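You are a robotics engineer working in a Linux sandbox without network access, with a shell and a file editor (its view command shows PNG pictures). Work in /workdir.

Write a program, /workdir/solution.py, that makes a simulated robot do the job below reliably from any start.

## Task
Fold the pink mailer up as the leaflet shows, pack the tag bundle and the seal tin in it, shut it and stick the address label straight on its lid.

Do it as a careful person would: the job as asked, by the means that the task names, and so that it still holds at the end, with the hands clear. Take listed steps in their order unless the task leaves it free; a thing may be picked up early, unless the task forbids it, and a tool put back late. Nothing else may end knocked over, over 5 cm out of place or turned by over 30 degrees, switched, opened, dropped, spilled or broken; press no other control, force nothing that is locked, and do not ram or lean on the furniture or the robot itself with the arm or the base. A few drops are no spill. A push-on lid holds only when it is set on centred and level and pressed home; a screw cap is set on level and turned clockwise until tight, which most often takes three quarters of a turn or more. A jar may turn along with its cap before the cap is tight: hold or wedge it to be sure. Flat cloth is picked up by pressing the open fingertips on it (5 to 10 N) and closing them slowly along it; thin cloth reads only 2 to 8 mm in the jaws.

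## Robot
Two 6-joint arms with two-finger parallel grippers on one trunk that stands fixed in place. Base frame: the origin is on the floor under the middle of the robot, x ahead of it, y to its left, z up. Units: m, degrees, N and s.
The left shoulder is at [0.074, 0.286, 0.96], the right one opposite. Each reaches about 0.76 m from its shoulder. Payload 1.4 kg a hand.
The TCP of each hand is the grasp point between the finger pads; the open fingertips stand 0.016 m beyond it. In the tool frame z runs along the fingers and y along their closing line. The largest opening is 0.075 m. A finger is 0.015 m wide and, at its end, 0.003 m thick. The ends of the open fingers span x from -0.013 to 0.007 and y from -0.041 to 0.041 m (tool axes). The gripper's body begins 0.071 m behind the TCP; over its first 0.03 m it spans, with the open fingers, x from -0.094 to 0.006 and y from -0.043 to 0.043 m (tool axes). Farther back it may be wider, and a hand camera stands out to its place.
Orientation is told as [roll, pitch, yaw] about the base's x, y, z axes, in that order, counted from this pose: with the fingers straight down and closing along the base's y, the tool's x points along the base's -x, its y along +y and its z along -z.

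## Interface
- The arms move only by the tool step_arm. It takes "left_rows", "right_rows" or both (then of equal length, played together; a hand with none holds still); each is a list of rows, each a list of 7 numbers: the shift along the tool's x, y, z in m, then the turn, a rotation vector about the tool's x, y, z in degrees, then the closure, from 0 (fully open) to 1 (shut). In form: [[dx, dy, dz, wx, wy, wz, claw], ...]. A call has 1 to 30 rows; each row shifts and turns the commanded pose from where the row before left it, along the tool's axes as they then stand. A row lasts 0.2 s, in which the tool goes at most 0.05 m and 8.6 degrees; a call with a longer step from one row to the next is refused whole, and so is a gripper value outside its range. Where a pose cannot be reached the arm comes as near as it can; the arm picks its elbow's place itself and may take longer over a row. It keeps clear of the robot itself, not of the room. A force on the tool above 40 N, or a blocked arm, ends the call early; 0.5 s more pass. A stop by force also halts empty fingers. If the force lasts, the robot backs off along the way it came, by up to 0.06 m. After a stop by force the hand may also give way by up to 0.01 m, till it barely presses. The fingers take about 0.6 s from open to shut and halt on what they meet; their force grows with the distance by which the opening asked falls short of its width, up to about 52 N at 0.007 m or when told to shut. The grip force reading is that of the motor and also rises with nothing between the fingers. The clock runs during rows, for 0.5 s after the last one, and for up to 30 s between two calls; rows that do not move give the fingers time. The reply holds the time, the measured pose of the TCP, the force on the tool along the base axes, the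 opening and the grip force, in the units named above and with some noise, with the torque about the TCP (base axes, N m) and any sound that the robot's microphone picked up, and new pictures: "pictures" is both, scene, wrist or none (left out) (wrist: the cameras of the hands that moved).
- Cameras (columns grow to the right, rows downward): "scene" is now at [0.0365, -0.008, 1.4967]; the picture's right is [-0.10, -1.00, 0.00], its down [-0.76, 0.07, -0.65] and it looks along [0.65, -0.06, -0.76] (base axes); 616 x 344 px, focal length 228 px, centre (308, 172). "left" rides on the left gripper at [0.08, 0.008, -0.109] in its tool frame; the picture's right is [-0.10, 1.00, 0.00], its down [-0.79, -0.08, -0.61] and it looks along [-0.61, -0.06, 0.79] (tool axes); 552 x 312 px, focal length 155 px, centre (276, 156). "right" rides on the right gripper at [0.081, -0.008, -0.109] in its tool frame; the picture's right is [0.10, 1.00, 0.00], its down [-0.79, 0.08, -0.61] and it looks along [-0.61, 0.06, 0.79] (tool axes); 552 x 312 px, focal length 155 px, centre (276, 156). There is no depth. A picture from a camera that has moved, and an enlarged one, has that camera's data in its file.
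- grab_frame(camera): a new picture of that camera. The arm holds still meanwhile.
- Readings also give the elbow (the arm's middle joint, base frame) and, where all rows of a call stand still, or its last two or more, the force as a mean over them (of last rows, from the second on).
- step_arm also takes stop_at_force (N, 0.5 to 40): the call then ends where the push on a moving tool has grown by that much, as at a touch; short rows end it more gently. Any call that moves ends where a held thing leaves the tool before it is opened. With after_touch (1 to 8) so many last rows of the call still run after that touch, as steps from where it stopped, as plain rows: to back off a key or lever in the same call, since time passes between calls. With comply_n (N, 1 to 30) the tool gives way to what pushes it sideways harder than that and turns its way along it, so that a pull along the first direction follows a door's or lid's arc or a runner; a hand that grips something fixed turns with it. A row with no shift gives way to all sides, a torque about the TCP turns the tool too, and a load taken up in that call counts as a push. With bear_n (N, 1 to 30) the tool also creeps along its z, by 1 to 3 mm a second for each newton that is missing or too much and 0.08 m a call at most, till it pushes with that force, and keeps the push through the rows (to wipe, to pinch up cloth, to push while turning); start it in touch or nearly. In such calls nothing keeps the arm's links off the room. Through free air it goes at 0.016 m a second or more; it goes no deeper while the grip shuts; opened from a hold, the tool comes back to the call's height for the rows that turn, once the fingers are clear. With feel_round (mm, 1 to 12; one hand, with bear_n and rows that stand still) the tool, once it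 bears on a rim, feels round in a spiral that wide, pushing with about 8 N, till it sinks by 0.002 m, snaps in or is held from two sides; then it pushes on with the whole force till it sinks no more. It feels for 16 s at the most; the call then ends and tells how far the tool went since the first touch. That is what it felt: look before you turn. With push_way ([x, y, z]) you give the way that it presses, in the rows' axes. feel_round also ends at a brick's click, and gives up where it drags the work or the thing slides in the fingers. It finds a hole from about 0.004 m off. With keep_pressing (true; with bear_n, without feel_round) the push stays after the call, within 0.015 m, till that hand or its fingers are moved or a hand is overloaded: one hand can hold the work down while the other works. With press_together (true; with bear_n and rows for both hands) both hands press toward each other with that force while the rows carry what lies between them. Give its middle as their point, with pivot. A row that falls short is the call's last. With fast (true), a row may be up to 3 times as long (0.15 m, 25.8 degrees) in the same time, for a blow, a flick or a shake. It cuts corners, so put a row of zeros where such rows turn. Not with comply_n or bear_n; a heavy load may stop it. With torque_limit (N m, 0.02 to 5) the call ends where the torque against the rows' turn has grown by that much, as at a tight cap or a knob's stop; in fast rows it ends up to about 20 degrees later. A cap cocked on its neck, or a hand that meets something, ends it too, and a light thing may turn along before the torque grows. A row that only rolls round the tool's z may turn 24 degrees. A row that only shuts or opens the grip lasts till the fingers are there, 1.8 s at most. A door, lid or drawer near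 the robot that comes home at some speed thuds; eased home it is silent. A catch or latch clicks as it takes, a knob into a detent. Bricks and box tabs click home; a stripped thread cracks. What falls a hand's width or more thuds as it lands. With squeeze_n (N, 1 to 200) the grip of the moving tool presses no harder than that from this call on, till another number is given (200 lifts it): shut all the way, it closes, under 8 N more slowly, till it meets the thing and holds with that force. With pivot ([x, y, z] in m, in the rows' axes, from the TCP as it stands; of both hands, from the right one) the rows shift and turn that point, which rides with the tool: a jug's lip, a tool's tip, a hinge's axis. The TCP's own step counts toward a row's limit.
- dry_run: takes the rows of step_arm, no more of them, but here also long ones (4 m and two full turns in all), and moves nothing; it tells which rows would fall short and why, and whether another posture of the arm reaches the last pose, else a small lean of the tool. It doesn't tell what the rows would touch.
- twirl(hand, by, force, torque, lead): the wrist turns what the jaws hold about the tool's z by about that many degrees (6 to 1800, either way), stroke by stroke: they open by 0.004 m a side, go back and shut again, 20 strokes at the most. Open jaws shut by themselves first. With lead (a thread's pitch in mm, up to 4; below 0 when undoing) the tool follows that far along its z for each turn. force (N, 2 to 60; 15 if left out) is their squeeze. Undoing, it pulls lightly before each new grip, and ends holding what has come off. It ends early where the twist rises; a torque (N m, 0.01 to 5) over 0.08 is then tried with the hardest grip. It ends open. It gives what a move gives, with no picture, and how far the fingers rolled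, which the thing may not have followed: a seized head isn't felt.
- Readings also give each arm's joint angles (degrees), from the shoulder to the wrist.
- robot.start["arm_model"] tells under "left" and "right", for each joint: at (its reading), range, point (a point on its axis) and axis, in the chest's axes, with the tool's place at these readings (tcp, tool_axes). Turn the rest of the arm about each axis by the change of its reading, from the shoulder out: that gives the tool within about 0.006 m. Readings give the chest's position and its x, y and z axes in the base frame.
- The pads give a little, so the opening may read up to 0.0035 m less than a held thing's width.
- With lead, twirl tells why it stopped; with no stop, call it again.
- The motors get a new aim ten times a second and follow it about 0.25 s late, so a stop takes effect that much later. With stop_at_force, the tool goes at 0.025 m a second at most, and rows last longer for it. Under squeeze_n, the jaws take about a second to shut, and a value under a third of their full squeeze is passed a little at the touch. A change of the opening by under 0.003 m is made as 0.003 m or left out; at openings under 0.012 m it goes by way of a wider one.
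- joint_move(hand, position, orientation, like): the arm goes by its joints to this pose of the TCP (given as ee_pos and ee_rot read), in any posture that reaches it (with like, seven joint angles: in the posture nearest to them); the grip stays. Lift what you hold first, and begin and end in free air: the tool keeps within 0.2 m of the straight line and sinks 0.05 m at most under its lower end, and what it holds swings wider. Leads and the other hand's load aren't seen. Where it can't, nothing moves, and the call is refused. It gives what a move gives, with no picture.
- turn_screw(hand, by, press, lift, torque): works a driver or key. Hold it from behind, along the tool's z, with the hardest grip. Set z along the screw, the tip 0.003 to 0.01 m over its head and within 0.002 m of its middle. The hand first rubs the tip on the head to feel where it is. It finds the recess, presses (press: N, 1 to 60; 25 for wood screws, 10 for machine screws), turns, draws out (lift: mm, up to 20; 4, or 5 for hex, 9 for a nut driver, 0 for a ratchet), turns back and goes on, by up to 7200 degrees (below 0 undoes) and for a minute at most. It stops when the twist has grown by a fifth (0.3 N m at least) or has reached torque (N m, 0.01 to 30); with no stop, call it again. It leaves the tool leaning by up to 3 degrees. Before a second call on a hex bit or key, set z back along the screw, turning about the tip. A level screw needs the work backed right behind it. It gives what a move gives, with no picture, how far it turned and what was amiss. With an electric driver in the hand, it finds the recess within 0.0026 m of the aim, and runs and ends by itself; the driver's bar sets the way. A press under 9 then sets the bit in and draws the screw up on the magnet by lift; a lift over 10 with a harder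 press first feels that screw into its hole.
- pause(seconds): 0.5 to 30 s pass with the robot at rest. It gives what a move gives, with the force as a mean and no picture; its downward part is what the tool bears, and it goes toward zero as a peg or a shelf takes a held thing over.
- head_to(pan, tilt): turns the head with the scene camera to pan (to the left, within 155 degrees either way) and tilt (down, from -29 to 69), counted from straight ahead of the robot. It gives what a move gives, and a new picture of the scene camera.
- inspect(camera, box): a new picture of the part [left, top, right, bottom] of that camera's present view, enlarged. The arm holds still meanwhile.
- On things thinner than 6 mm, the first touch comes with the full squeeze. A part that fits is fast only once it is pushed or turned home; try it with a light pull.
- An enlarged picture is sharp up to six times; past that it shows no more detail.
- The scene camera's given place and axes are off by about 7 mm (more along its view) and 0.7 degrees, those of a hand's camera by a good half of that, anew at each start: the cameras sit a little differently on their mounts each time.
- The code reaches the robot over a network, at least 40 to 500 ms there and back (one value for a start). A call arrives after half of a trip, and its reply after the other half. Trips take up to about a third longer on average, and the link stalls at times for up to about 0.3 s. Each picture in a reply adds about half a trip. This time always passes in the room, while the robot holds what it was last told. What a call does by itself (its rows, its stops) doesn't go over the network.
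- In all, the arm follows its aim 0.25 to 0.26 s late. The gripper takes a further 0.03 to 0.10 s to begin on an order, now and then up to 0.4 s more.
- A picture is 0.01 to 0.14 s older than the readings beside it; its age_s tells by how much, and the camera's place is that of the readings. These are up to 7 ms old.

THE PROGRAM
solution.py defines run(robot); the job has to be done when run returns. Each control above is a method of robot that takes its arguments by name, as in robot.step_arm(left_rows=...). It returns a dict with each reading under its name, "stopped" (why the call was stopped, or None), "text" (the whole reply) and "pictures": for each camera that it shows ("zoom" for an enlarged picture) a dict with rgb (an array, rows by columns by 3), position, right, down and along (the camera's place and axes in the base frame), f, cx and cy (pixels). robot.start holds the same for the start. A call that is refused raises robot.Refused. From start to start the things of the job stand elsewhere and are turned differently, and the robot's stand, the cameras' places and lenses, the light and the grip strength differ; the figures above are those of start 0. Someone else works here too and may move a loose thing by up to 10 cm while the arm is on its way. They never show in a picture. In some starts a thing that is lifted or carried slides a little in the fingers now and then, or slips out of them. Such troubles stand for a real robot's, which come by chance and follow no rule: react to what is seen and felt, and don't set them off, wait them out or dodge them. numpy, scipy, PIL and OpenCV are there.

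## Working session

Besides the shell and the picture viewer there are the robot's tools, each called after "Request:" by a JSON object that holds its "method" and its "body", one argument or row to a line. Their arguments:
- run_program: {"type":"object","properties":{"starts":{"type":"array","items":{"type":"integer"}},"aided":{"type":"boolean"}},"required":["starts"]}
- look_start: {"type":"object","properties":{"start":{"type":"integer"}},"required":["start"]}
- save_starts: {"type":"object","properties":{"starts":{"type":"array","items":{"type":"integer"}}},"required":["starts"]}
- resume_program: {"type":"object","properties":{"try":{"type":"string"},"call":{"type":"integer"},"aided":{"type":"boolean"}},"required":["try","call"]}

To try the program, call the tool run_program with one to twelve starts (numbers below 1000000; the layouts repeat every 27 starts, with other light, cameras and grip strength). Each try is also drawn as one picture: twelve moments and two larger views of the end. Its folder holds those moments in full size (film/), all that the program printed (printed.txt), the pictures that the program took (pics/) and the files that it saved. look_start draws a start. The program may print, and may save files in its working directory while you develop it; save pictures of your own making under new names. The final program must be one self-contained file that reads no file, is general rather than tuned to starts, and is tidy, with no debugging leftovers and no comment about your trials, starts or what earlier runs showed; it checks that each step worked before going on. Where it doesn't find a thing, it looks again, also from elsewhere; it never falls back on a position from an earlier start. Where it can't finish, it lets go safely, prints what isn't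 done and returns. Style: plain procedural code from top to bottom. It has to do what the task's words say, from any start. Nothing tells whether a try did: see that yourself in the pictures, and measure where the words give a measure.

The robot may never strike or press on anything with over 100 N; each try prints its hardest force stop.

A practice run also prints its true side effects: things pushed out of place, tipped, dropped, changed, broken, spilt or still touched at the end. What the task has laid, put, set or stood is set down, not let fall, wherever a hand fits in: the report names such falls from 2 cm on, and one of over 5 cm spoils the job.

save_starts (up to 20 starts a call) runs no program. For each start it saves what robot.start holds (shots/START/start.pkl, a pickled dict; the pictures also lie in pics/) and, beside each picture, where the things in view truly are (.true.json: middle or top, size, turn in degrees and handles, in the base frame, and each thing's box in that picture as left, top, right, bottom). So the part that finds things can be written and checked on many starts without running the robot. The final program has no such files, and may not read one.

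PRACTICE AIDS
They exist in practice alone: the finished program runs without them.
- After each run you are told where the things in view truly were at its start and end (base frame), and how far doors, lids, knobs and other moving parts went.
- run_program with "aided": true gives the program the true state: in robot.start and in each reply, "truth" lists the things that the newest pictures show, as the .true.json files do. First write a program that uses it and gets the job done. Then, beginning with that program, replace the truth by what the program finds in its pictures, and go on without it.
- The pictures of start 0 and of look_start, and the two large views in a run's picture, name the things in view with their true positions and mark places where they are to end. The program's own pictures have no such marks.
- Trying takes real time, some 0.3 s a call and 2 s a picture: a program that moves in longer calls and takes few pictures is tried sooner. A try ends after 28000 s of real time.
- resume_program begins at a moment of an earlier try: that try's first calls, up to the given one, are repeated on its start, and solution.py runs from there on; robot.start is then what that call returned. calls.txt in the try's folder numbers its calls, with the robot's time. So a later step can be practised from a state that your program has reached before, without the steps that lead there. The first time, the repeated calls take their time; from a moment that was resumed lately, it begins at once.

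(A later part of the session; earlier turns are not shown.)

```bash
cd /workdir; cat src/h_acts.py
```

```text
#= Looking, and trying until it is done
def look(*moved,others=(),tilt=0.01):
    """Fit the mailer to a new picture. The creases named may have any angle."""
    guess=S['box']; others=[*others,*S.pop('maybe',())]; cam=snapshot(*middle_of(guess,S['head'])); box,quality=estimate([guess,*others],cam,moved,tilt)
    log_if(quality['share']<0.65,'poor look %.2f'%quality['share'],true_text(box))
    if quality['share']<0.65 and all(map(is_parked,HANDS)):
        near=box if quality['share']>0.5 else find_mailer(guess,snapshot()); cam=snapshot(*middle_of(near,S['head']))
        others+=[level(box)]+([] if S['locked'] else [tipped(level(guess),angle,back=angle) for angle in (15,30,45,60)])
        box,quality=max([(box,quality),estimate([near,*others],cam,moved,3)],key=lambda option:likeness(option[0],cam))
    S['box']=box if tilt>1 or tilt_of(box)>8 else level(box); S['seen']=quality['share']>0.5
    log_look(cam,[guess,*others],moved,tilt,quality)
def check_mailer():
    """Look past the arms, whether the mailer still lies where it did."""
    before=S['box']; look()
    if S['seen'] and not lies_near(before,0.015,7): raise RuntimeError('the mailer has moved')
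    S['box']=before
def is_parked(hand): return np.linalg.norm(S[hand]['goal'][0]-parked(hand)[0])<0.001
def put_back(hand):
    """Set what the hand carries down where it was taken."""
    stance=S[hand]['load']; S[hand]['load']=None; tip,R=S[hand]['goal']
    go(hand,(np.maximum(tip,(stance[0]+0.08)*Z-[1,1,0]),R,1)); travel(hand,lifted_by(stance,0.08,1),0.05); go(hand,lifted_by(stance,0.001,1),step=0.01,hold=1); go(hand,stance,hold=3)
def succeeds(what,action,*arguments):
    try: action(*arguments); return True
    except Exception as snag: print('While trying to %s: %s.'%(what,snag)); log('SNAG',what,':',snag); log_trace(snag); return False
def open_up(hand):
    arm=S[hand]; go(hand,(None,None,None))
    if arm['load']: put_back(hand)
    if arm['grip'] or opening(hand)>0.003: go(hand,(None,None,0.3 if arm['grip'] else closure(opening(hand)+0.018)),hold=3,squeeze_n=200)
def withdraw(hand,outward):
    """Draw the hand back and up, with this share of a step out to its own side, and park it."""
    tip,R=S[hand]['goal']; ends=[tip+0.06*unit(lift*Z+(outward+more)*SIDE[hand]*Y-R[:,2]) for more in (0,0.3) for lift in (0,0.7,2)]
    poses=[tip_pose(hand,np.clip(joints(hand,end,R),LOW+3,HIGH-3)) for end in ends]; S[hand]['grip']=None
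    go(hand,(*cheapest([(trouble(hand,*pose,1,around(hand),0.04)+k/5,pose) for k,pose in enumerate(poses)])[1],None),squeeze_n=200); park(hand)
def let_go():
    """Take both hands off whatever they touch, and park them."""
    for outward in (0,0.7,2,4):
        for hand in sorted(HANDS,key=lambda hand:S[hand]['grip'] is not None):
            if not is_parked(hand): succeeds('let go',open_up,hand); succeeds('draw back',withdraw,hand,outward)
def attempt(what,action,*arguments,moved=()):
    """Act, step back and look."""
    log('==',what)
    if not (succeeds(what,action,*arguments) and succeeds('step back',park)): let_go()
    look(*moved)
def insist(what,done,action,*arguments,moved=(),tries=4):
    for _ in range(tries):
        if done(): return
        attempt(what,action,*arguments,moved=moved)
    if not done(): raise RuntimeError('could not '+what)
def bent(name,least): return lambda:S['seen'] and S['box'][name]>least
def set_flap(name,least,wish,action,moved):
    """Fold a flap in to the least angle, and try twice more for the wished one."""
    insist('fold the '+name,bent(name,least),at_home,action,name,moved=moved)
    for _ in range(2):
        if S['box'][name]<wish: attempt('fold the %s farther'%name,at_home,action,name,moved=moved)
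#= Holding the mailer
def fingertips(claw):
    half=CORNERS/[1,2,1]; apart=Y*(0.0015+0.0375*(1-claw))
    return np.r_[half+apart,half-apart]
def best_stance(hand,tips,axes,claw,things,extra=0):
    fine=reachable(hand,tips,axes)>2; tips,axes,extra=tips[fine],axes[fine],np.broadcast_to(extra,fine.shape)[fine]
    if not fine.any(): return np.inf,None
    cost=trouble(hand,tips,axes,claw,thinned(things),0.022)+shortfall(reachable(hand,tips-0.04*axes[:,:,2],axes),6)+extra+1+axes[:,2,2]; k=cost.argmin()
    return cost[k],(tips[k],axes[k],claw)
def plan_press(hand,points,things,tilts=(0,18,32,45)):
    """The shut fingertips set on one of these points."""
    axes=leanings(tilts,8); lowest=(CORNERS@axes[:,2].T).min(0)[:,None]*Z
    return cheapest([best_stance(hand,point-lowest,axes,1,things,rank/5) for rank,point in enumerate(points)])
def plan_hold(hand,spots,things):
    """The fingertips set on the flat card; wide apart if there is room, so that it cannot turn."""
    box=S['box']; axes=np.array([turn(Z,a)@turn(Y,lean)@DOWN for a in range(0,360,15) for lean in range(-45,46,15)])
    lowest=(fingertips(0.1)@axes[:,2].T).min(0)[:,None]*Z; span=np.abs(axes[:,:,1]@box['R'])*35; points=[spot(box,'base',x,y,0.75) for x,y in spots]
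    cost,shut=plan_press(hand,points,things)
    return cheapest([(cost+15,shut)]+[best_stance(hand,points[k]-lowest,axes,0.1,things,k/5+99*((abs(y)+span[:,1]>44)|(abs(x)+span[:,0]>195))) for k,(x,y) in enumerate(spots)])
def hover(hand,stance,height=0.008):
    above=(stance[0]+height*Z,*stance[1:3]); travel(hand,drawn_back(above,0.035)); go(hand,above); settle(hand,2)
def hold(hand,stance,force=15,height=0.008):
    hover(hand,stance,height); go(hand,[(*stance,-Z*force*k/3) for k in range(4)],step=0.008)
    log_lag(hand,'hold')
def plan_prop(hand,xs,angle,things):
    """Open jaws with one fingertip on the base and the other against the back wall."""
    box=dict(S['box'],back=angle); normal=frames(box)['back'][0][:,2]; line=STANCES[:,:,1]@box['R']; line*=np.sign(line[:,2:]); options=[]
    fine=(line[:,2]>0.34)&(line[:,2]<0.6)&(line[:,1]>0.6); axes,line=STANCES[fine],line[fine]@box['R'].T; backward=box['R'][:,1]
    for rank,x in enumerate(xs):
        tips=spot(box,'base',x,0,0.75)-(fingertips(0)@axes[:,2].T).min(0)[:,None]*Z
        tips+=((spot(box,'back',0,56,0.75)-tips)@normal-(normal@axes@fingertips(0).T).min(1))[:,None]*backward/(backward@normal)
        beyond=np.abs((tips+0.039*line-box['p'])@box['R'][:,0])>0.072
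        room=np.minimum(gap(hand,tips,axes,0,card(box,branch('lid'))),gap(hand,tips-line*0.0375*0.45,axes,0.45,card(S['box'],branch('back')))+0.004)
        options.append(best_stance(hand,tips,axes,0,things,rank/5+99*beyond+shortfall(room,0.012)))
    return cheapest(options)
def narrowed(stance,claw):
    """A stance of open jaws, closed so that the lower finger stays where it is."""
    tip,R=stance[:2]
    return tip-R[:,1]*np.sign(R[2,1])*0.0375*claw,R,claw
def gripping(box,grip,claw=1):
    """The stance of a grip, which is a panel's name and the jaws' place and axes on that panel."""
    R,p=frames(box)[grip[0]]
    return p+R@grip[1],R@grip[2],claw
def grip_at(box,name,stance):
    R,p=frames(box)[name]
    return name,(stance[0]-p)@R,R.T@stance[1]
def wall_grip(x,lean,roll): return 'front',np.array([x/1000,-0.088,0]),turn(X,90)@turn(Y,lean)@turn(Z,roll)@DOWN
def entry_of(box,grip,**angles):
    """Open jaws before and astride a panel, set as if its crease had this angle."""
    stance=gripping(box,grip)[0],gripping(dict(box,**angles),grip)[1],0.45
    return [drawn_back(stance,0.05),stance]
def wall_entry(grip): return entry_of(S['box'],grip,front=max(S['box']['front'],70))
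def plan_grip(hand,xs,states,things,leans=(15,25,35,45)):
    """A grip on the front wall that can follow the mailer through these states."""
    near=np.r_[raised(card(S['box'],all_but('front'))),S['room']]; things=thinned(things); options=[]
    for rank,x in enumerate(xs):
        for lean,roll in [(lean,roll) for lean in leans for roll in (0,180)]:
            grip=wall_grip(x,-SIDE[hand]*lean,roll); cost=3*worst(hand,wall_entry(grip),near,0.018)+worst(hand,[gripping(state,grip) for state in states],things,0.022)
            options.append((cost+rank/5+abs(lean)/60,grip))
    return cheapest(options)
def plan_side_grip(hand,states,things):
    """A grip on this hand's locked side wall that can follow the mailer through these states."""
    near=np.r_[raised(card(S['box'],all_but(*side_parts(hand)))),S['room']]; things=thinned(things); options=[]
    for y,lean,roll in [(y,lean,roll) for y in (0,-15) for lean in (10,20,30,40) for roll in (90,-90)]:
        grip='base',np.array([-83.4*SIDE[hand],y,32])/1000,turn(X,lean)@turn(Z,roll)@DOWN
        options.append((3*worst(hand,wall_entry(grip),near,0.018)+worst(hand,[gripping(state,grip) for state in states],things,0.022)+lean/60-y/30,grip))
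    return cheapest(options)
def check_grip(hand):
    if opening(hand)<0.0004: raise RuntimeError('the %s jaws are empty'%hand)
def take(hand,grip,entry):
    travel(hand,entry[0]); go(hand,entry[1]); settle(hand)
    S[hand]['grip']=grip; go(hand,(None,None,1),hold=2); log('grip',hand,grip[0],grip[1],'opening',opening(hand))
    check_grip(hand)
def grip_wall(hand,grip): take(hand,grip,wall_entry(grip))
def carry(hand,states,force=0,hold=1):
    """Take the gripped mailer through these states, and then bear down with force."""
    way=[gripping(state,S[hand]['grip']) for state in states]; forces=np.unique(np.linspace(min(force,-S[hand]['push'][2]),force,4))
    go(hand,[(*stance,-forces[0]*Z) for stance in way]+[(*way[-1],-more*Z) for more in forces[1:]],step=0.012,swing=4,hold=hold); S['box']=dict(states[-1]); check_grip(hand)
def release(hand):
    go(hand,(None,None,1)); go(hand,(None,None,0.3),hold=2); S[hand]['grip']=None; back_off(hand,0.055)
#= Bending a crease with a fingertip
def springs_back_to(angle): return max(0,0.6*(angle-12))
def crease_moment(name,rest,angle):
    """About the moment in N m that bends a crease from rest to this angle."""
    return np.ptp(PANELS[name]['outline']@PANELS[name]['axis'])*np.clip((angle-rest)/(12+max(rest,0)/1.5),0,1)
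def standoff(point,axes,normal,balls):
    """How far from a panel the fingertip is when it touches, and how much sooner the wedge does."""
    faces=WEDGE[:,:3]@np.swapaxes(axes,-1,-2); rate=(faces@normal+1e-9)[...,None]; crossing=(WEDGE[:,3:]-faces@(balls[:,:3]-point).T)/rate
    leave=np.where(rate>0,crossing,np.inf).min(-2); hit=leave>np.where(rate<0,crossing,-np.inf).max(-2); own=(normal@axes@CORNERS.T).max(-1)
    return own+CARD/2,np.maximum(0,np.where(hit,leave,0).max(-1)-own)
def off_panel(tip,normal): return np.maximum(tip-0.012*normal,[-1,-1,DESK+0.008])
def smoothest(hand,stations):
    """One stance from each station, so that the sum of costs and joint travel is least."""
    angles=[joints(hand,tips,axes)*[1,1,1,1,1,0.7] for tips,axes,*_ in stations]; total=stations[0][2]; links_back=[]
    for before,after,station in zip(angles,angles[1:],stations[1:]):
        step=total+cdist(after,before,'sqeuclidean')/30**2; links_back.append(step.argmin(1)); total=step.min(1)+station[2]
    picks=[total.argmin()]
    for link in links_back[::-1]: picks.insert(0,link[picks[0]])
    return total.min(),picks
def plan_push(hand,crease,spots,states,moments,leave_at,side=1,things=NOTHING):
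    """A fingertip's way that pushes one of the spots, which may wander in y, through these states."""
    still=[n for n in NAMES if np.allclose(card(states[0],[n]),card(states[-1],[n]))]; moving=[card(state,all_but(*still)) for state in states]
    things=thinned(np.r_[raised(card(states[0],still)),S['room'],things]); options=[]
    for rank,(name,x,ys) in enumerate(spots):
        stations=[]
        for k,(state,own) in enumerate(zip(states,moving)):
            y=ys(state) if callable(ys) else ys; lever=np.linalg.norm(np.cross([x/1000,y/1000,0]-PANELS[crease]['hinge'],PANELS[crease]['axis']))
            point,normal=spot(state,name,x,y),side*frames(state)[name][0][:,2]; axes=STANCES[reachable(hand,point,STANCES)>1]
            if not len(axes): break
            near,sooner=standoff(point,axes,normal,own); tips=point-normal*(near+sooner)[:,None]
            cost=trouble(hand,tips,axes,1,things)+shortfall(gap(hand,tips,axes,1,own,False),0.02)+(sooner/0.007)**2+shortfall(tips[:,2]-DESK,0.006)+1-axes[:,:,2]@unit([0.3,-0.4*SIDE[hand],-1])
            if k in (0,leave_at): cost+=trouble(hand,off_panel(tips,normal)-0.045*axes[:,:,2],axes,1,np.r_[things,own],0.012)
            stations.append((tips,axes,cost,normal,lever))
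        else:
            cost,picks=smoothest(hand,stations); options.append((cost/len(states)+rank/8,[(s[0][i],s[1][i],*s[3:]) for s,i in zip(stations,picks)]))
    cost,line=cheapest(options)
    if line is None: raise RuntimeError('the %s hand cannot reach the %s'%(hand,spots[0][0]))
    way=[(tip,R,1,normal*moment/lever) for (tip,R,normal,lever),moment in zip(line,moments)]
    def away(tip,R,normal,_): return [drawn_back((off_panel(tip,normal),R,1),far) for far in (0,0.045)]
    easing=[(*way[k][:3],way[k][3]*max(0,k-leave_at-1)/(len(way)-leave_at)/2) for k in range(len(way)-2,leave_at-1,-1)]
    return cost,dict(enter=away(*line[0])[::-1],way=way,leave=easing+away(*line[leave_at]),swept=raised(np.concatenate(moving)))
def bending(box,name,angle):
    """The mailer while one crease is pushed to an angle; the lid gives way when it passes the push on."""
    give=np.interp(angle,[60,100,150],[15,4,-8]) if 'wing' in name else 6*(name=='back')
    return dict(box,lid=box['lid']+give*ramp(angle-box[name],0,20),**{name:angle}) if give else dict(box,**{name:angle})
def plan_fold(hand,box,name,spots,top,things=NOTHING):
    angles=np.linspace(box[name],top,max(3,int((top-box[name])/18)+2)); leave_at=max(0,np.sum(angles<springs_back_to(top)-5)-1)
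    return plan_push(hand,name,spots,[bending(box,name,a) for a in angles],[crease_moment(name,box[name],a) for a in angles],leave_at,1,things)
def taken_by(hand,plan): return np.r_[sweep(hand,plan['way']+plan['leave']),plan['swept'],S['room']]
def enter(hand,plan):
    travel(hand,plan['enter'][0]); go(hand,plan['enter'][1]); settle(hand)
def lean_in(hand,most=4):
    """Push harder, by at most so many newtons, while the fingertip stays behind its aim."""
    push=S[hand]['push']
    if not push.any(): return
    give=np.radians(np.sum((unit(push)@jacobian(hand,S[hand]['q']))**2/STIFFNESS)); more=0
    for _ in range(3):
        behind=lag(hand)@unit(push)
        if behind<0.002 or more>=most: break
        more=min(most,more+behind/give); go(hand,(None,None,None,push+more*unit(push)),hold=1)
def bend(hand,plan,most=4):
    go(hand,plan['way'],step=0.012,hold=1); lean_in(hand,most); wait(5); log_lag(hand,'bend'); log_peek(); go(hand,plan['leave'],step=0.015)
def follow(hand,way,most):
    """Go through the stances two at a time, pushing toward where the fingertip should be."""
    more=np.zeros(3)
    for k in range(0,len(way),2):
        go(hand,[(*stance[:3],stance[3]+more) for stance in way[k:k+2]],step=0.01); J=jacobian(hand,S[hand]['q'])
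        more=more+0.7*np.linalg.solve(np.radians(J/STIFFNESS@J.T)+0.002*np.eye(3),lag(hand)); more*=min(1,most/np.linalg.norm(more))
```

```bash
cd /workdir; cat src/a_base.py src/b_arm.py src/c_box.py; ls dev; cat dev/b.py
```

```text
"""Fold the pink mailer, pack it, shut it and label it.

The mailer is modelled as hinged panels. After every step the model is fitted
to a picture of the head camera, and the step is repeated if it did not work.

Lengths are in m and angles in degrees. Places on the mailer are in mm, in the
axes of the flat blank: x to its right, y from the front wall to the lid.
A stance is (fingertip, tool axes, closure) and may add the force to push with.
"""
import re
import cv2
import numpy as np
from scipy.ndimage import distance_transform_edt,map_coordinates
from scipy.optimize import least_squares
from scipy.spatial.distance import cdist
from scipy.spatial.transform import Rotation
X,Y,Z=np.eye(3)
DESK=0.750
# All that is known of the robot, the mailer and the room.
S={}
#= Geometry
def turn(axis,degrees):
    angle=np.radians(degrees); x,y,z=axis; cross=np.array([[0,-z,y],[z,0,-x],[-y,x,0.]])
    return np.eye(3)+np.sin(angle)*cross+(1-np.cos(angle))*cross@cross
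def rotation(vector): return Rotation.from_rotvec(np.radians(vector)).as_matrix()
def rotation_vector(R): return Rotation.from_matrix(R).as_rotvec(degrees=True)
def heading(R): return np.degrees(np.arctan2(R[1,0],R[0,0]))
def wrapped(angle,period=360): return (angle+period/2)%period-period/2
def unit(vector): return np.asarray(vector,float)/np.linalg.norm(vector)
def ramp(value,low,high): return np.clip((value-low)/(high-low),0,1)
def between(a,b,share):
    """The pose that lies this share of the way from pose a to pose b."""
    return a[0]+share*(b[0]-a[0]),a[1]@rotation(share*rotation_vector(a[1].T@b[1]))
def sample(image,uv): return map_coordinates(image,[uv[...,1],uv[...,0]],order=1,cval=0.)
def thick(points,radius=0.):
    """Points as balls: rows of x, y, z and radius."""
    return np.concatenate([points,np.broadcast_to(radius,points.shape[:-1])[...,None]],-1)
#= The arms
HANDS=('left','right')
OTHER={'left':'right','right':'left'}
SIDE={'left':1,'right':-1}
DOWN=np.diag([-1.,1,-1])
AHEAD=np.array([[0.,0,1],[0,1,0],[-1,0,0]])
TIP=np.array([0,0,0.016])
WRIST_TO_TCP=np.array([0.0441,0,0.1663])
LOW=np.array([-140,-85,-86,-87,-87,-117.])
HIGH=np.array([140,115,83,87,87,117.])
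# How far friction keeps each joint behind its aim, and its stiffness in N m a degree.
FRICTION=np.array([0.22,0.6,0.42,0.28,0.42,0.42])
STIFFNESS=np.radians([80,80,80,10,10,10.])
# An arm's flaws: six joint offsets, three sags, the first joint's play, the camera's mount.
USUAL_FLAWS=np.r_[np.zeros(6),0.15,0.4,0,-0.2,np.zeros(6)]
FLAW_SPREAD=np.r_[0.8,1.5,1.5,2,2,2.5,0.15,0.3,0.4,0.06,[0.003]*3,[0.35]*3]
def shoulder(hand): return np.array([0.06,0.3*SIDE[hand],0.96])
def links(hand,q):
    """Elbow, wrist, the wrist's last joint and the tool axes at these joint angles."""
    upper,fore,pitch=np.radians(np.cumsum(q[1:4])); swing=turn(Z,q[0])
    elbow=np.array([0.02+0.264*np.sin(upper),0,0.264*np.cos(upper)])
    wrist=elbow+[0.245*np.cos(fore)+0.06*np.sin(fore),0,0.06*np.cos(fore)-0.245*np.sin(fore)]
    centre=wrist+[0.074*np.cos(pitch),0,-0.074*np.sin(pitch)]
    R=swing@turn(Y,np.degrees(pitch))@turn(Z,q[4])@turn(X,q[5])@AHEAD
    return *(shoulder(hand)+swing@point for point in (elbow,wrist,centre)),R
def tip_pose(hand,q):
    *_,centre,R=links(hand,q)
    return centre+R@(WRIST_TO_TCP+TIP),R
def solve(hand,tip,R):
    """Joint angles for one or many poses, and how far the elbow is stretched (1 is straight)."""
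    d=tip-R@(WRIST_TO_TCP+TIP)-shoulder(hand); swing=np.arctan2(d[...,1],d[...,0]); c,s=np.cos(swing)[...,None],np.sin(swing)[...,None]
    out,across=c*R[...,0,:]+s*R[...,1,:],c*R[...,1,:]-s*R[...,0,:]
    pitch=(np.arctan2(-R[...,2,2],out[...,2])+1.6)%(2*np.pi)-1.6; yaw=np.arcsin(np.clip(across[...,2],-1,1)); roll=np.arctan2(across[...,0],across[...,1])
    far=np.hypot(d[...,0],d[...,1])-0.02-0.074*np.cos(pitch); high=d[...,2]+0.074*np.sin(pitch); fore=np.hypot(0.245,0.06)
    stretch=(far**2+high**2-0.264**2-fore**2)/(2*0.264*fore); bend=np.arccos(np.clip(stretch,-1,1))
    upper=np.arctan2(far,high)-np.arctan2(fore*np.sin(bend),0.264+fore*np.cos(bend)); elbow=bend-np.arctan2(0.245,0.06)
    return np.degrees(np.stack([swing,upper,elbow,pitch-upper-elbow,yaw,roll],-1)),stretch
def joints(hand,tip,R): return solve(hand,tip,R)[0]
def reachable(hand,tip,R):
    """Degrees left to the nearest limit of the arm; negative where it cannot reach."""
    q,stretch=solve(hand,tip,R)
    return np.minimum(np.minimum(q-LOW,HIGH-q).min(-1),(0.96-stretch)*100)
def jacobian(hand,q):
    """The fingertip's shift for each radian of each joint."""
    return np.array([tip_pose(hand,q+step)[0]-tip_pose(hand,q)[0] for step in 0.01*np.eye(6)]).T/np.radians(0.01)
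def true_joints(hand,q,flaws,sense):
    """Where the joints truly are when they read q, after moving in this sense."""
    elbow,wrist,centre,R=links(hand,q); swing=turn(Z,q[0]); body=centre+0.065*R[:,2]
    at_wrist=9.81*(0.8*centre+0.7*body-1.5*wrist)@swing[:,0]; at_elbow=at_wrist+9.81*2*(wrist-elbow)@swing[:,0]
    at_yaw=-6.9*(body-centre)@np.cross(Z,swing@turn(Y,q[1:4].sum())@Z)
    return q+flaws[:6]+[flaws[9]*sense[0],0,*flaws[6:9]*[at_elbow,at_wrist,at_yaw],0]
def reading(hand):
    R=Rotation.from_euler('xyz',S['reply'][hand+'_ee_rot'],degrees=True).as_matrix()@DOWN
    return S['reply'][hand+'_ee_pos']+R@TIP,R
def where(hand):
    arm=S[hand]
    return tip_pose(hand,true_joints(hand,joints(hand,*reading(hand)),arm['flaws'],arm['sense']))
def wanted(hand,tip,R):
    """The joint readings at which the fingertip truly has this pose."""
    arm=S[hand]; q=target=joints(hand,tip,R)
    for _ in range(2): q=q+target-true_joints(hand,q,arm['flaws'],arm['sense'])
    return q
def take_stock(hand):
    """Plan on from where the hand is."""
    S[hand].update(told=reading(hand),q=joints(hand,*reading(hand)),goal=where(hand),push=np.zeros(3))
def begin(robot):
    S.update(robot=robot,reply=robot.start,heard='',seen=True,locked=set(),packed=set(),goods={},tried=[],room=NOTHING)
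    for hand in HANDS:
        S[hand]=dict(claw=0.,sense=np.zeros(6),bias=np.zeros(6),flaws=USUAL_FLAWS,grip=None,load=None); take_stock(hand)
def aim(hand,q,claw):
    """The command that brings the soft joints to q, against friction and the wanted push."""
    arm=S[hand]
    if arm['push'].any():
        J=jacobian(hand,q); give=arm['push']@J/STIFFNESS; q=q+give*min(1,0.045/np.linalg.norm(J@np.radians(give)))
    arm.update(sense=np.clip(arm['sense']+(q-arm['q'])/0.25,-1,1),q=q,claw=claw)
    return *tip_pose(hand,np.clip(q+arm['bias']+FRICTION*arm['sense'],LOW-0.8,HIGH+0.8)),claw
def row(a,b,claw):
    shift=(b[0]-b[1]@TIP-a[0]+a[1]@TIP)@a[1]
    return [*map(float,shift),*map(float,rotation_vector(a[1].T@b[1])),float(claw)]
def row_count(a,b):
    whole=row(a,b,0)
    return 1+int(max(np.linalg.norm(whole[:3])/0.046,np.linalg.norm(whole[3:6])/8.5))
def play(aims,hold=0,**options):
    """Send the hands' aims in calls of up to 30 rows, and rest on the last for hold rows."""
    total=max(map(len,aims.values()))+hold; done=0; spare=8
    while done<total:
        rows={hand:[] for hand in aims}; owners=[]
        for k in range(done,total):
            goals={hand:line[min(k,len(line)-1)] for hand,line in aims.items()}; count=max(row_count(S[hand]['told'],goal) for hand,goal in goals.items())
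            if owners and len(owners)+count>30: break
            for hand,goal in goals.items():
                poses=[between(S[hand]['told'],goal,share) for share in np.linspace(0,1,count+1)]
                rows[hand]+=[row(a,b,goal[2]) for a,b in zip(poses,poses[1:])]; S[hand]['told']=goal[:2]
            owners+=[k]*count
        try: reply=S['reply']=S['robot'].step_arm(**{hand+'_rows':rows[hand] for hand in rows},**options); done=owners[-1]+1
        except S['robot'].Refused as refusal: reply=dict(text='',stopped=str(refusal))
        S['heard']+=' '.join(re.findall('heard: .*',reply['text']))
        short=re.search(r'row (\d+): [^;]*; short by ([\d.]+) m and ([\d.]+) deg',reply['text']); slipped=re.search(r'row (\d+).*left the tool',str(reply['stopped']))
        if slipped or (short and not reply['stopped'] and float(short[2])<0.012 and float(short[3])<8 and spare):
            # Card that slides off a finger, or a near miss, ends the call and resets both hands' aims.
            log_if(short,'SHORT',short and short[0])
            for hand in HANDS: aims.setdefault(hand,[(*S[hand]['told'],S[hand]['claw'])]); S[hand]['told']=reading(hand)
            done=owners[min(int((slipped or short)[1]),len(owners))-1]+(not slipped); spare-=not slipped
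        elif reply['stopped'] or 'out of reach' in reply['text']:
            log('STOP',[line for line in reply['text'].split('\n') if 'reach' in line])
            for hand in HANDS: take_stock(hand)
            raise RuntimeError('the arms were stopped: %s'%(reply['stopped'] or 'out of reach'))
def move(ways,step=0.025,swing=6,hold=0,by_joints=False,**options):
    """Take each hand through a stance or a list of them; None keeps a part as it is."""
    ways={hand:way if isinstance(way,list) else [way] for hand,way in ways.items()}; aims={hand:[] for hand in ways}
    for k in range(max(map(len,ways.values()))):
        legs={}
        for hand,way in ways.items():
            arm=S[hand]; stance=way[min(k,len(way)-1)]; tip,R,claw=(old if new is None else new for old,new in zip((*arm['goal'],arm['claw']),stance))
            legs[hand]=(arm['goal'],(tip,R),claw,stance[3] if len(stance)>3 else np.zeros(3))
            log_if(reachable(hand,tip,R)<0 or headroom(hand,tip,R,claw)<0.002,'!! reach',hand,tip,reachable(hand,tip,R),headroom(hand,tip,R,claw))
        count=int(np.ceil(max(max(np.linalg.norm(b[0]-a[0])/step,np.linalg.norm(rotation_vector(a[1].T@b[1]))/swing,1) for a,b,*_ in legs.values())))
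        for hand,(a,b,claw,push) in legs.items():
            arm=S[hand]; first,last,old_push=arm['q'],wanted(hand,*b),arm['push']; parts=max(count,int(np.abs(last-first).max()/swing)*by_joints)
            for share in np.arange(1,parts+1)/parts:
                arm['push']=old_push+share*(push-old_push)
                aims[hand].append(aim(hand,first+share*(last-first) if by_joints else wanted(hand,*between(a,b,share)),claw))
            arm['goal']=b
    play(aims,hold,**options)
def settle(hand,tries=1):
    """In free air, take out what the joints still fall short."""
    arm=S[hand]
    for _ in range(tries):
        if np.linalg.norm(where(hand)[0]-arm['goal'][0])<0.001: break
        q=wanted(hand,*arm['goal']); error=q-joints(hand,*reading(hand)); clear=np.abs(error)>0.12
        arm['bias']=np.clip(arm['bias']+np.where(clear&(error*arm['sense']<0),0.6,1)*error,-3,3); arm['q']=q-2*error*clear
        play({hand:[aim(hand,q,arm['claw'])]})
def lag(hand): return S[hand]['goal'][0]-where(hand)[0]
def opening(hand): return S['reply'][hand+'_finger_gap']
def closure(width): return float(np.clip(1-width/0.075,0,1))
def wait(seconds): S['reply']=S['robot'].pause(seconds=seconds)
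#= The mailer
CARD=0.0015
def mirrored(half): return half+[(-x,y) for x,y in half[::-1]]
def panel(parent,hinge,axis,outline):
    return dict(parent=parent,hinge=np.array([*hinge,0])/1000,axis=np.array([*axis,0.]),outline=np.c_[outline,np.zeros(len(outline))]/1000)
def blank():
    """The mailer's panels, each with the panel and the crease that it hangs on."""
    front=[(83.5,-56),(83.5,-113.3),(11.2,-113.3),(8.6,-107.2),(4.2,-103.9)]
    tuck=[(73.3,223.4),(73.3,255),(71.6,263),(66.8,270.6),(60,275.5),(51.5,277.3)]
    ear=np.array([(83.5,58.5),(135.3,58.5),(135.3,96.3),(110.5,110.7),(83.5,112.2)])
    outer=np.array([(85.8,-56.8),(143.8,-56.8),(143.8,56.8),(85.8,56.8)])
    rim=np.array([(143.8,-54),(148.6,-53.5),(148.6,53.5),(143.8,54)])
    inner=np.array([(148.6,-53.5),(205.3,-50.7),(205.3,50.7),(148.6,53.5)])
    wing=np.array([(78,115),(93,121.3),(102.5,128.5),(113,140.5),(127.4,163),(127.4,202),(78,219.8)])
    panels={'base':panel(None,(0,0),(1,0),mirrored([(85.8,-56),(85.8,56)]))}
    panels['front']=panel('base',(0,-56),(-1,0),mirrored(front))
    panels['back']=panel('base',(0,56),(1,0),mirrored([(83.5,56),(83.5,113.8)]))
    panels['lid']=panel('back',(0,113.8),(1,0),mirrored([(78,113.8),(78,223.4)]))
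    panels['tuck']=panel('lid',(0,223.4),(1,0),mirrored(tuck))
    for side,s in (('right',1),('left',-1)):
        panels[side+' front ear']=panel('front',(s*83.5,0),(0,-s),ear*[s,-1])
        panels[side+' back ear']=panel('back',(s*83.5,0),(0,-s),ear*[s,1])
        panels[side+' wall']=panel('base',(s*85.8,0),(0,-s),outer*[s,1])
        panels[side+' rim']=panel(side+' wall',(s*143.8,0),(0,-s),rim*[s,1])
        panels[side+' lining']=panel(side+' rim',(s*148.6,0),(0,-s),inner*[s,1])
        panels[side+' wing']=panel('lid',(s*78,0),(0,-s),wing*[s,1])
    return panels
PANELS=blank()
NAMES=list(PANELS)
CREASES=NAMES[1:]
def layout():
    """Which panel lies at each square millimetre of the flat blank, or -1."""
    index=np.full((600,600),-1,'i2')
    for k,P in enumerate(PANELS.values()): cv2.fillPoly(index,[np.round(P['outline'][:,:2]*1000+300).astype('i4')],k)
    return index
LAYOUT=layout()
def panel_at(points):
    cell=np.clip(points[...,:2]*1000+300.5,0,599).astype(int)
    return LAYOUT[cell[...,1],cell[...,0]]
def borders(step):
    """Points along all panels' borders: panel, place, outward direction, panel beyond."""
    rows=[]
    for k,P in enumerate(PANELS.values()):
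        corners=P['outline']; following=np.roll(corners,-1,0); sense=np.sign(np.cross(corners,following)[:,2].sum())
        for a,b in zip(corners,following):
            count=round(np.linalg.norm(b-a)/step); outward=sense*np.cross(unit(b-a),Z)
            rows+=[(k,*(a+(b-a)*(j+0.5)/count),*outward) for j in range(count)]
    rows=np.array(rows); owner,points,outward=rows[:,0].astype(int),rows[:,1:4],rows[:,4:]; beyond=panel_at(points+0.0012*outward)
    return owner,points,outward,np.where(beyond==owner,-1,beyond)
OWNER,BORDER,OUTWARD,BEYOND=borders(0.006)
def panel_points(k):
    grid=np.array([(x,y,0) for x in np.arange(-0.2,0.21,0.016) for y in np.arange(-0.104,0.28,0.016)])
    return np.r_[PANELS[NAMES[k]]['outline'],BORDER[OWNER==k][::2],grid[panel_at(grid)==k]]
POINTS={name:panel_points(k) for k,name in enumerate(NAMES)}
def lying_at(x,y,yaw): return dict(p=np.array([x,y,DESK+CARD/2]),R=turn(Z,yaw))
def frames(box):
    """Each panel's rotation and shift from the flat blank to where it is in this state."""
    placed={'base':(box['R'],box['p'])}
    for name in CREASES:
        P=PANELS[name]; R,p=placed[P['parent']]; fold=turn(P['axis'],box[name])
        placed[name]=(R@fold,p+R@(P['hinge']-fold@P['hinge']))
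    return placed
def spot(box,name,x,y,z=0):
    R,p=frames(box)[name]
    return R@np.array([x,y,z])/1000+p
def card(box,names=NAMES):
    placed=frames(box)
    return thick(np.concatenate([np.zeros((0,3))]+[POINTS[n]@placed[n][0].T+placed[n][1] for n in names]),CARD/2)
def branch(name):
    """A panel and all that hang on it."""
    return [name]+[m for n in CREASES if PANELS[n]['parent']==name for m in branch(n)]
def side_parts(hand): return [hand+part for part in (' wall',' rim',' lining',' front ear',' back ear')]
def all_but(*names): return [n for n in NAMES if n not in names]
def raised(points): return points[points[:,2]>DESK+0.004]
def tipped(box,tilt,about=0.056,**angles):
    """The mailer with its front lifted by tilt, about the line y = about of its base."""
    R=box['R']@turn(X,-tilt)
    return dict(box,R=R,p=box['p']+(box['R']-R)@[0,about,0],**angles)
def tilt_of(box): return -np.degrees(np.arcsin(box['R'][2,1]))
def level(box):
    flat=tipped(box,-tilt_of(box))
    return dict(flat,**lying_at(*flat['p'][:2],heading(box['R'])))
acts.py
acts_old.py
acts_old2.py
b.py
bench.py
build.py
cal1.py
cal2.py
cal3.py
core.py
devtools.py
e1.py
e10.py
e11.py
e12.py
e13.py
e14.py
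e15.py
e16.py
e17.py
e18.py
e19.py
e2.py
e20.py
e21.py
e22.py
e23.py
e24.py
e25.py
e26.py
e27.py
e28.py
e29.py
e3.py
e30.py
e31.py
e32.py
e33.py
e34.py
e35.py
e36.py
e37.py
e38.py
e39.py
e4.py
e40.py
e41.py
e42.py
e43.py
e44.py
e45.py
e46.py
e47.py
e48.py
e49.py
e5.py
e6.py
e7.py
e8.py
e9.py
ears.py
ed.py
f.sh
hooks.py
lab0.py
lay.py
lib0.py
lid.py
mont.py
names.py
o.py
off.py
pk.py
plan.py
plan_old.py
pn.py
s.sh
sides.py
tags.py
topdown.py
v.sh
vis.py
vis0.py
x0.py
import sys,base64,pickle,glob,zlib,numpy as np
src=''.join(open(p).read() for p in sorted(glob.glob('/workdir/src/*.py')))+open('/workdir/dev/hooks.py').read()
for a in sys.argv[1:]:
    if a.endswith('.pkl'):
        n,tag,st=pickle.load(open(a,'rb')); print(a.split('/')[1],'resume at call',n); st['head']={k:st['head'][k] for k in ('p','R','f','centre')}
        st['packed']=set(st['packed']); st.setdefault('goods',{})
        for h in ('left','right'): st[h].pop('lens',0); st[h].setdefault('load',None)
        src+='BLOBS.append(%r)\n'%base64.b64encode(zlib.compress(pickle.dumps((n,tag,st))))
    elif a.endswith('.py'): src+=open(a).read()
    else: k,v=a.split('='); src+='DEV[%r]=%r\n'%(k,int(v) if v.isdigit() else v)
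open('/workdir/solution.py','w').write(src); compile(src,'solution.py','exec')
```

```bash
cd /workdir; cat src/m_run.py; cat dev/s.sh dev/f.sh; ls runs | tail -30; for s in 67 78; do echo == $s; grep -n -E "^.*(==|SNAG|heard)" runs/097_start$s/log.txt | cut -c1-120 | tail -40; done
```

```text
#= The job
def run(robot):
    stages=[('fold the mailer up',fold_up),('pack it',pack_up),('shut it',shut_up),('stick the label on',label_up)]; begin(robot)
    while stages:
        try: stages[0][1](); stages.pop(0)
        except Exception as snag:
            print('Giving up: %s. Not done: %s.'%(snag,', '.join(what for what,_ in stages))); let_go(); return
    print('The mailer is folded, packed, shut and labelled.')
#!/bin/bash
# usage: s.sh RUNGLOB... : short summary of each run
for g in "$@"; do for d in /workdir/runs/$g*/; do echo "=== $(basename $d) $(grep -c '' $d/calls.txt) calls"; python3 - $d <<'P'
import sys,re
L=open(sys.argv[1]+'log.txt').read().split('\n'); out=[]; tag=None; n=0
for l in L:
    m=re.match(r'\[(\d+)\] (.*)',l)
    if not m: continue
    t=m[2].strip()
    if t.startswith('####'): out.append(' %s@%s:'%(t.split()[1],m[1]))
    elif t.startswith('=='): out.append('n' if 'slide' in t or 'toward' in t else '*')
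    elif re.match('SNAG|STOP|FINISHED|FAILED|HALT|askew|LABEL end|stopped: stopped.*(force|blocked)',t): out.append(' <%s %s>'%(m[1],t[:70]))
    elif t.startswith('poor'): out.append('p')
    elif t.startswith('!!'): out.append('!')
    elif ' cost ' in t and float(t.split()[-1])>12: out.append('{%s}'%t.replace('the ','').replace(' cost',''))
print(re.sub('!+','!',''.join(out))); print(L[-3] if 'FAILED' in '\n'.join(L[-14:]) else '')
P
done; done
#!/bin/bash
# usage: f.sh RUN START from to
cut -c1-${C:-130} /workdir/runs/$1_start$2/log.txt | grep -v '^  \+[~^F]\|sight\|held thing' | awk -F'[][]' -v a=$3 -v b=$4 '$2>=a && $2<=b' | grep -v 'push the mailer\|== slide\|nudge' | sed 's/^\[\([0-9]*\)\] */\1 /'
093_start21
093_start26
093_start4
093_start7
094_start16
095_start15
096_start28
096_start30
096_start32
096_start33
096_start35
096_start36
096_start37
096_start41
096_start45
096_start46
096_start47
096_start50
097_start56
097_start58
097_start61
097_start65
097_start66
097_start67
097_start69
097_start71
097_start75
097_start76
097_start78
097_start80
== 67
10:[76] == lift the lid
11:[76] == slide the blank to the desk's edge
16:[88] == slide the blank to the desk's edge
38:[134] == raise the back wall
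46:[149] == raise the front wall
55:[167] == stand the back wall up
63:[183] == fold the right back ear
72:[201] == fold the left back ear
80:[219] == lean the lid back
86:[239] == lean the lid back
87:[239] == move the mailer into place
96:[267] == lean the lid back
97:[267] == move the mailer into place
107:[295] == fold the right front ear
108:[295] == move the mailer into place
119:[323] == fold the left front ear
128:[343] == close the left side
146:[412] heard 
150:[424] == close the left side
173:[488] heard 
177:[500] == close the left side
205:[569] heard 
209:[581] == close the left side
231:[644] heard 
== 78
10:[75] == lift the lid
11:[75] == slide the blank to the desk's edge
16:[87] == slide the blank to the desk's edge
37:[132] == raise the back wall
45:[150] == raise the back wall
52:[167] == raise the back wall
57:[172] SNAG raise the back wall : the arms were stopped: stopped in row 4 (right hand): the force on the tool passed i
59:[180] == raise the back wall
67:[196] == raise the front wall
76:[216] == stand the back wall up
84:[234] == fold the right back ear
92:[252] == fold the left back ear
100:[271] == lean the lid back
107:[290] == fold the right front ear
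115:[309] == fold the left front ear
116:[309] == move the mailer into place
128:[339] == close the left side
152:[414] heard 
156:[425] == close the left side
180:[489] heard 
184:[500] == close the left side
207:[561] heard 
211:[572] == close the left side
233:[633] heard 
```

```bash
cd /workdir; C=260 dev/f.sh 097 67 183 425; cat dev/hooks.py | head -80
```

```text
183 look (391 127 -78 t0) 0.83 T(394 115 751 -80 t0)  front 46 back 89 lid 10 LBE -3 LG 16
183 #### bright  t=399 real=501
183 == fold the right back ear
183 prop the back wall cost 5.5
183 fold the right back ear cost 5.2
183 route 176
188 hold left lag [0 0 0] push 14.0
194 bend right lag [ 4 -5 -4] push 1.5
195 peek T(394 115 751 -80 t0)  back 69 lid 9 RBE 148 LBE -3 LG 15
201 look (391 126 -78 t0) 0.81 T(394 115 751 -80 t0)  front 46 back 69 lid 9 RBE ?/88 LBE -3 LG 15/21
201 #### bleft  t=457 real=580
201 == fold the left back ear
201 prop the back wall cost 8.7
201 fold the left back ear cost 0.5
206 hold right lag [-3  6  6] push 14.0
212 bend left lag [ 0 -3 -1] push 1.5
213 peek T(398 114 751 -81 t0)  back 74 lid 9 RBE 87 LBE 148 LG 26
219 look (395 125 -79 t0) 0.70 T(398 114 751 -81 t0)  front 46 back 82 lid 8/1 RBE ?/78 LBE 86 LG 26
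219 #### lean  t=507 real=645
219 == lean the lid back
219 lean the lid back cost 6.8
223 grip right right back ear [0.112 0.084 0.   ] opening 0.0011
230 bend left lag [3 0 7] push 1.8
231 peek T(452 137 751 -113 t0)  back 88 RBE 58 LBE 86 LG 26
239 look (447 149 -111 t0) 0.70 T(452 136 751 -113 t0)  front 46 back 86 RBE ?/74 LBE 86 LG 26/62
239 == lean the lid back
239 == move the mailer into place
239 move the mailer cost 0.0
243 grip left front [-0.025 -0.088  0.   ] opening 0.0015
249 look (418 138 -88 t0) 0.70 T(421 126 751 -89 t0)  front 46 back 79/83 lid 8/2 RBE ?/68 LBE 86 LG 26
249 lean the lid back cost 7.9
252 grip right right back ear [0.112 0.084 0.   ] opening 0.0011
259 bend left lag [3 1 7] push 1.8
260 peek T(472 133 751 -115 t0)  back 87 RBE 64 LBE 86 LG 26
267 look (468 146 -113 t0) 0.81 T(472 133 751 -115 t0)  front 46 back 87/93 lid ?/-3 RBE ?/71 LBE 86 LG 26/21
267 == lean the lid back
267 == move the mailer into place
267 move the mailer cost 0.0
271 grip left front [-0.025 -0.088  0.   ] opening 0.0015
277 look (414 140 -87 t0) 0.71 T(418 128 751 -89 t0)  front 46 back 81 lid 5/-0 RBE ?/69 LBE 86 LG 26
277 lean the lid back cost 5.8
280 grip right right back ear [0.112 0.084 0.   ] opening 0.0011
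287 bend left lag [ 5 -2  5] push 1.8
288 peek T(467 136 751 -115 t0)  back 87 lid -4 RBE 65 LBE 86 LG 26
295 look (463 149 -113 t0) 0.82 T(467 137 751 -115 t0)  front 46 back 87 RBE ?/75 LBE 86 LG 26
295 #### fright  t=724 real=972
295 == fold the right front ear
295 == move the mailer into place
295 move the mailer cost 0.0
299 grip left front [-0.025 -0.088  0.   ] opening 0.0014
305 look (411 140 -87 t0) 0.80 T(415 129 751 -89 t0)  front 46 back 82 RBE ?/69 LBE 86 LG 26
305 hold the front wall cost 1.3
305 fold the right front ear cost 0.2
309 grip left front [-0.025 -0.088  0.   ] opening 0.0015
315 bend right lag [ 3  3 -1] push 1.5
316 peek T(420 127 751 -88 t0)  front 79 back 79 RFE 153 RBE 70 LBE 86
323 look (430 138 -88 t0) 0.81 T(433 126 751 -90 t0)  front 47 back 78/82 RFE ?/91 RBE ?/69 LBE 86 LG 26
323 #### fleft  t=804 real=1103
323 == fold the left front ear
323 hold the front wall cost 4.3
323 fold the left front ear cost 0.1
328 grip right front [ 0.025 -0.088  0.   ] opening 0.0015
334 bend left lag [-3  6  1] push 1.5
335 peek T(434 126 751 -90 t0)  front 79 back 78 RFE 89 RBE 70 LFE 150 LBE 86 LG 26
343 look (441 142 -88 t0) 0.75 T(445 129 751 -90 t0)  front 47 back 78 lid 3/-2 RFE ?/94 RBE ?/69 LFE 88 LBE 86 LG 26
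343 #### lleft  t=860 real=1186
343 #### sleft  t=860 real=1186
343 == close the left side
343 close the left side cost 1.1
343 hold the mailer cost 20.4
347 grip right front [ 0.02  -0.088  0.   ] opening 0.0015
349 peek T(394 143 774 -100 t24)  front 65 back 76 RFE 89 RBE 70 LFE 88 LBE 86
359 look (386 150 -99 t0) 0.87 T(391 138 751 -101 t0)  front 88 back 76 RFE 89/84 RBE 70 LFE 88 LBE 86 LW 42/47 LG ?/26
359 push the back wall upright cost 1.4
364 peek T(391 138 751 -100 t0)  front 89 back 92 lid 10 RFE 89 RBE 70 LFE 88 LBE 88 LG 26
374 peek T(391 138 751 -100 t0)  front 89 back 68 RFE 89 RBE 70 LFE 103 LBE 94 LW 91 LR 28 LL 78 LG 59
376 peek T(391 138 751 -100 t0)  front 89 back 68 RFE 89 RBE 70 LFE 103 LBE 92 LW 91 LR 19 LL 95 LG 59
387 peek T(393 139 752 -100 t1)  front 89 back 74 RFE 89 RBE 70 LFE 90 LBE 89 LW 90 LR 22 LL 109 LG 59
400 peek T(397 143 753 -100 t1)  front 88 back 82 RFE 89 RBE 70 LFE 89 LBE 89 LW 87 LR 35 LL 101 LG 56
412 heard 
414 peek T(395 138 752 -101 t0)  front 89 back 82 RFE 89 RBE 70 LFE 90 LBE 90 LW 90 LR 55 LL 124 LG 54
423 look (405 149 -98 t0) 0.77 T(409 137 751 -99 t0)  front 52 back 80/84 lid 1/-4 RFE ?/94 RBE ?/69 LFE 88 LBE 86 LW 52/45 LR 31/86 LL 73/25 LG 54
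424 look (405 149 -98 t0) 0.76 T(409 137 751 -99 t0)  front 52 back 80/84 lid 1/-4 RFE ?/93 RBE ?/68 LFE 88 LBE 86 LW 52/45 LR 31/85 LL 73/25 LG 54
424 == close the left side
424 close the left side cost 1.1
424 hold the mailer cost 19.9
import pickle,base64,time,os,traceback,sys
from PIL import Image
np.set_printoptions(precision=3,suppress=True,linewidth=190)
BLOBS=[]
DEV=dict(n=0,pic=0,skip=None,stop=None,truth=[],t=time.time())
def log(*a):
    with open('log.txt','a') as f: print('[%d]'%DEV['n'],*a,file=f)
def log_if(c,*a):
    if c: log(*a)
def log_trace(e):
    if not isinstance(e,RuntimeError): log('TRACE',traceback.format_exc()[-900:])
class Counted:
    def __init__(s,robot): s._r=robot; s.start=robot.start; s.Refused=robot.Refused
    def __getattr__(s,name):
        def call(**kw):
            r=getattr(s._r,name)(**kw); DEV['n']+=1
            if isinstance(r,dict):
                if 'truth' in r and r.get('pictures'): DEV['truth']=r['truth']
                for l in r['text'].split('\n'):
                    if 'heard' in l: log('  SOUND',l)
                open('raw.txt','a').write('[%d] F %s %s %s\n'%(DEV['n'],[int(np.linalg.norm(r[h+'_ft_force'])) for h in HANDS if h+'_ft_force' in r],name,[l[:150] for l in r['text'].split('\n') if not re.match('(left|right|chest|head|t:)',l)]))
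                if r.get('stopped'): log('  stopped:',r['stopped'][:90])
            return r
        return call
SHORT={n:''.join(w[0] for w in n.split()).upper() if ' ' in n else n for n in CREASES}; SHORT.update({'left wing':'LG','right wing':'RG'})
TN={'front':'front wall','back':'back wall','lid':'lid','tuck':'tuck flap'}
for w in HANDS: TN.update({w+' front ear':w+' front ear',w+' back ear':w+' back ear',w+' wall':w+' outer wall',w+' rim':w+' wall top',w+' lining':w+' inner wall',w+' wing':w+' lid wing'})
def true_parts():
    T={t['name'].replace('pink mailer ',''):t for t in DEV['truth']}; m=T.get('pink mailer')
    if m and 'back wall' not in T and m['tilt']<3:
        kids=[n for n in ('left back ear','right back ear') if n in T]
        if kids:
            b=dict(lying_at(*m['centre'][:2],m['yaw']),**dict.fromkeys(CREASES,0)); b.update({n:T[n]['now'] for n in kids})
            def off(a): return sum((spot(dict(b,back=a),n,(109.4 if 'right' in n else -109.4),85.3)[2]-T[n]['centre'][2])**2+((spot(dict(b,back=a),n,(109.4 if 'right' in n else -109.4),85.3)-T[n]['centre'])@b['R'][:,1])**2 for n in kids)
            T['back wall']=dict(now=min(range(0,180),key=off)+0.01)
    return T
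def true_text(box=None):
    T=true_parts(); s=''
    if 'pink mailer' in T: m=T['pink mailer']; s+='T(%d %d %d %d t%d) '%(*[round(1000*v) for v in m['centre']],m['yaw'],m['tilt'])
    for n in CREASES:
        t=T[TN[n]]['now'] if TN[n] in T else None; e=box[n] if box else None
        if (n in S['locked'] and box) or max(abs(t or 0),abs(e or 0))<3: continue
        s+=' %s %s'%(SHORT[n],'?' if t is None else '%.0f'%t)+('' if e is None or (t is not None and abs(e-t)<3.5) else '/%.0f'%e)
    return s
def save(im,tag):
    DEV['pic']+=1; Image.fromarray(np.ascontiguousarray(im)).save('v%03d_%03d_%s.jpg'%(DEV['n'],DEV['pic'],tag),quality=88)
def light(cam): return {k:cam[k] for k in ('p','R','f','centre','rgb','robot') if k in cam}
def log_picture(cam,tag,box=None):
    im=np.array(cam['rgb'])
    if box:
        for u in visible_borders(box,cam)[1][::2]: cv2.circle(im,tuple(np.round(u).astype(int)),1,(0,255,0),-1)
    save(im,tag)
    if tag!='look': log('   ',tag,true_text())
def log_look(cam,guesses,ranges,tilt,quality):
    b=S['box']; log('  look (%d %d %d t%d) %.2f'%(*(b['p'][:2]*1000).round(),round(heading(b['R'])),round(tilt_of(b)),quality['share']),true_text(b)); log_picture(cam,'look',b)
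    pickle.dump(dict(cam=light(cam),guesses=guesses,ranges=ranges,tilt=tilt,locked=set(S['locked']),truth=DEV['truth'],box=b),open('look%03d.pkl'%DEV['n'],'wb'))
def log_peek(tag='peek'):
    if DEV.get('peek',1): log_picture(snapshot(S['box']['p']+0.05*Z,0.15),tag)
def log_lag(hand,tag): log('    %s %s lag'%(tag,hand),(lag(hand)@S['box']['R']*1000).round().astype(int),'push %.1f'%np.linalg.norm(S[hand]['push']))
def log_survey(cam):
    T=true_parts(); L=S['label']; t=T.get('address label'); log('survey label',L['p'][:2],round(heading(L['R'])),'%.2f'%L['score'],t and (t['centre'][:2],t['yaw']),'edge',S['edge'][0][1].round(3),S['edge'][1].round(3))
    if S['left']['flaws'] is not USUAL_FLAWS:
        im=np.array(cam['rgb']); z=snapshot(placed(L,np.array([0,-0.08,-0.04])),0.16); pickle.dump(dict(cam=light(cam),zoom=light(z),truth=DEV['truth'],box=S['box'],label=L),open('survey.pkl','wb'))
        for u in project(cam,S['room'][:,:3]): cv2.circle(im,tuple(np.round(u).astype(int)),1,(255,0,0),-1)
        cv2.line(im,*[tuple(project(cam,S['edge'][0]*S['edge'][1]+np.cross(Z,S['edge'][0])*y+Z*DESK).astype(int)) for y in (-0.3,0.4)],(0,255,255)); save(im,'room')
def log_sight(name,cam,thing):
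    t=true_parts().get(name); log('  sight',name,(thing['p']*1000).round(),round(heading(thing['R'])),'%.2f'%thing['score'],t and ((np.array(t['centre'])*1000).round(),t['yaw'],t['tilt']))
    im=np.array(cam['rgb'])
    for u in project(cam,goods_balls(name,thing)[:,:3]-0.012*Z) if name in GOODS else project(cam,placed(thing,block((-30,0,30),(-42.5,0,42.5),[0]))): cv2.circle(im,tuple(np.round(np.clip(u,-999,9999)).astype(int)),1,(255,0,0),-1)
    save(im,'sight'); pickle.dump(dict(cam=light(cam),name=name,thing=thing,truth=DEV['truth'],label=S['label'],box=S['box']),open('sight%03d.pkl'%DEV['n'],'wb'))
def log_label(tag):
    cam=snapshot(S['box']['p']+0.06*Z,0.11); save(cam['rgb'],tag); T=true_parts(); t,m=T.get('address label'),T.get('pink mailer')
    if t and m: log('  LABEL',tag,((np.array(t['centre'])-m['centre'])@turn(Z,m['yaw'])*1000).round(),'yaw',wrapped(t['yaw']-m['yaw'],180),'tilt',t['tilt'],t.get('foot_top_z'))
def log_flaws(views,before,flaws,count):
    log('flaws',count,flaws['left'][10:13]*1000,flaws['right'][10:13]*1000); pickle.dump(dict(views=[dict(v,cam=light(v['cam'])) for v in views],box=before),open('views.pkl','wb'))
def step(tag,action,*a,**k):
    if DEV['skip']:
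        if DEV['skip']!=tag: return
        DEV['skip']=None
    st={k:v for k,v in S.items() if k not in('robot','reply')}; st['reply']={k:v for k,v in S['reply'].items() if k not in ('pictures','truth')}
```

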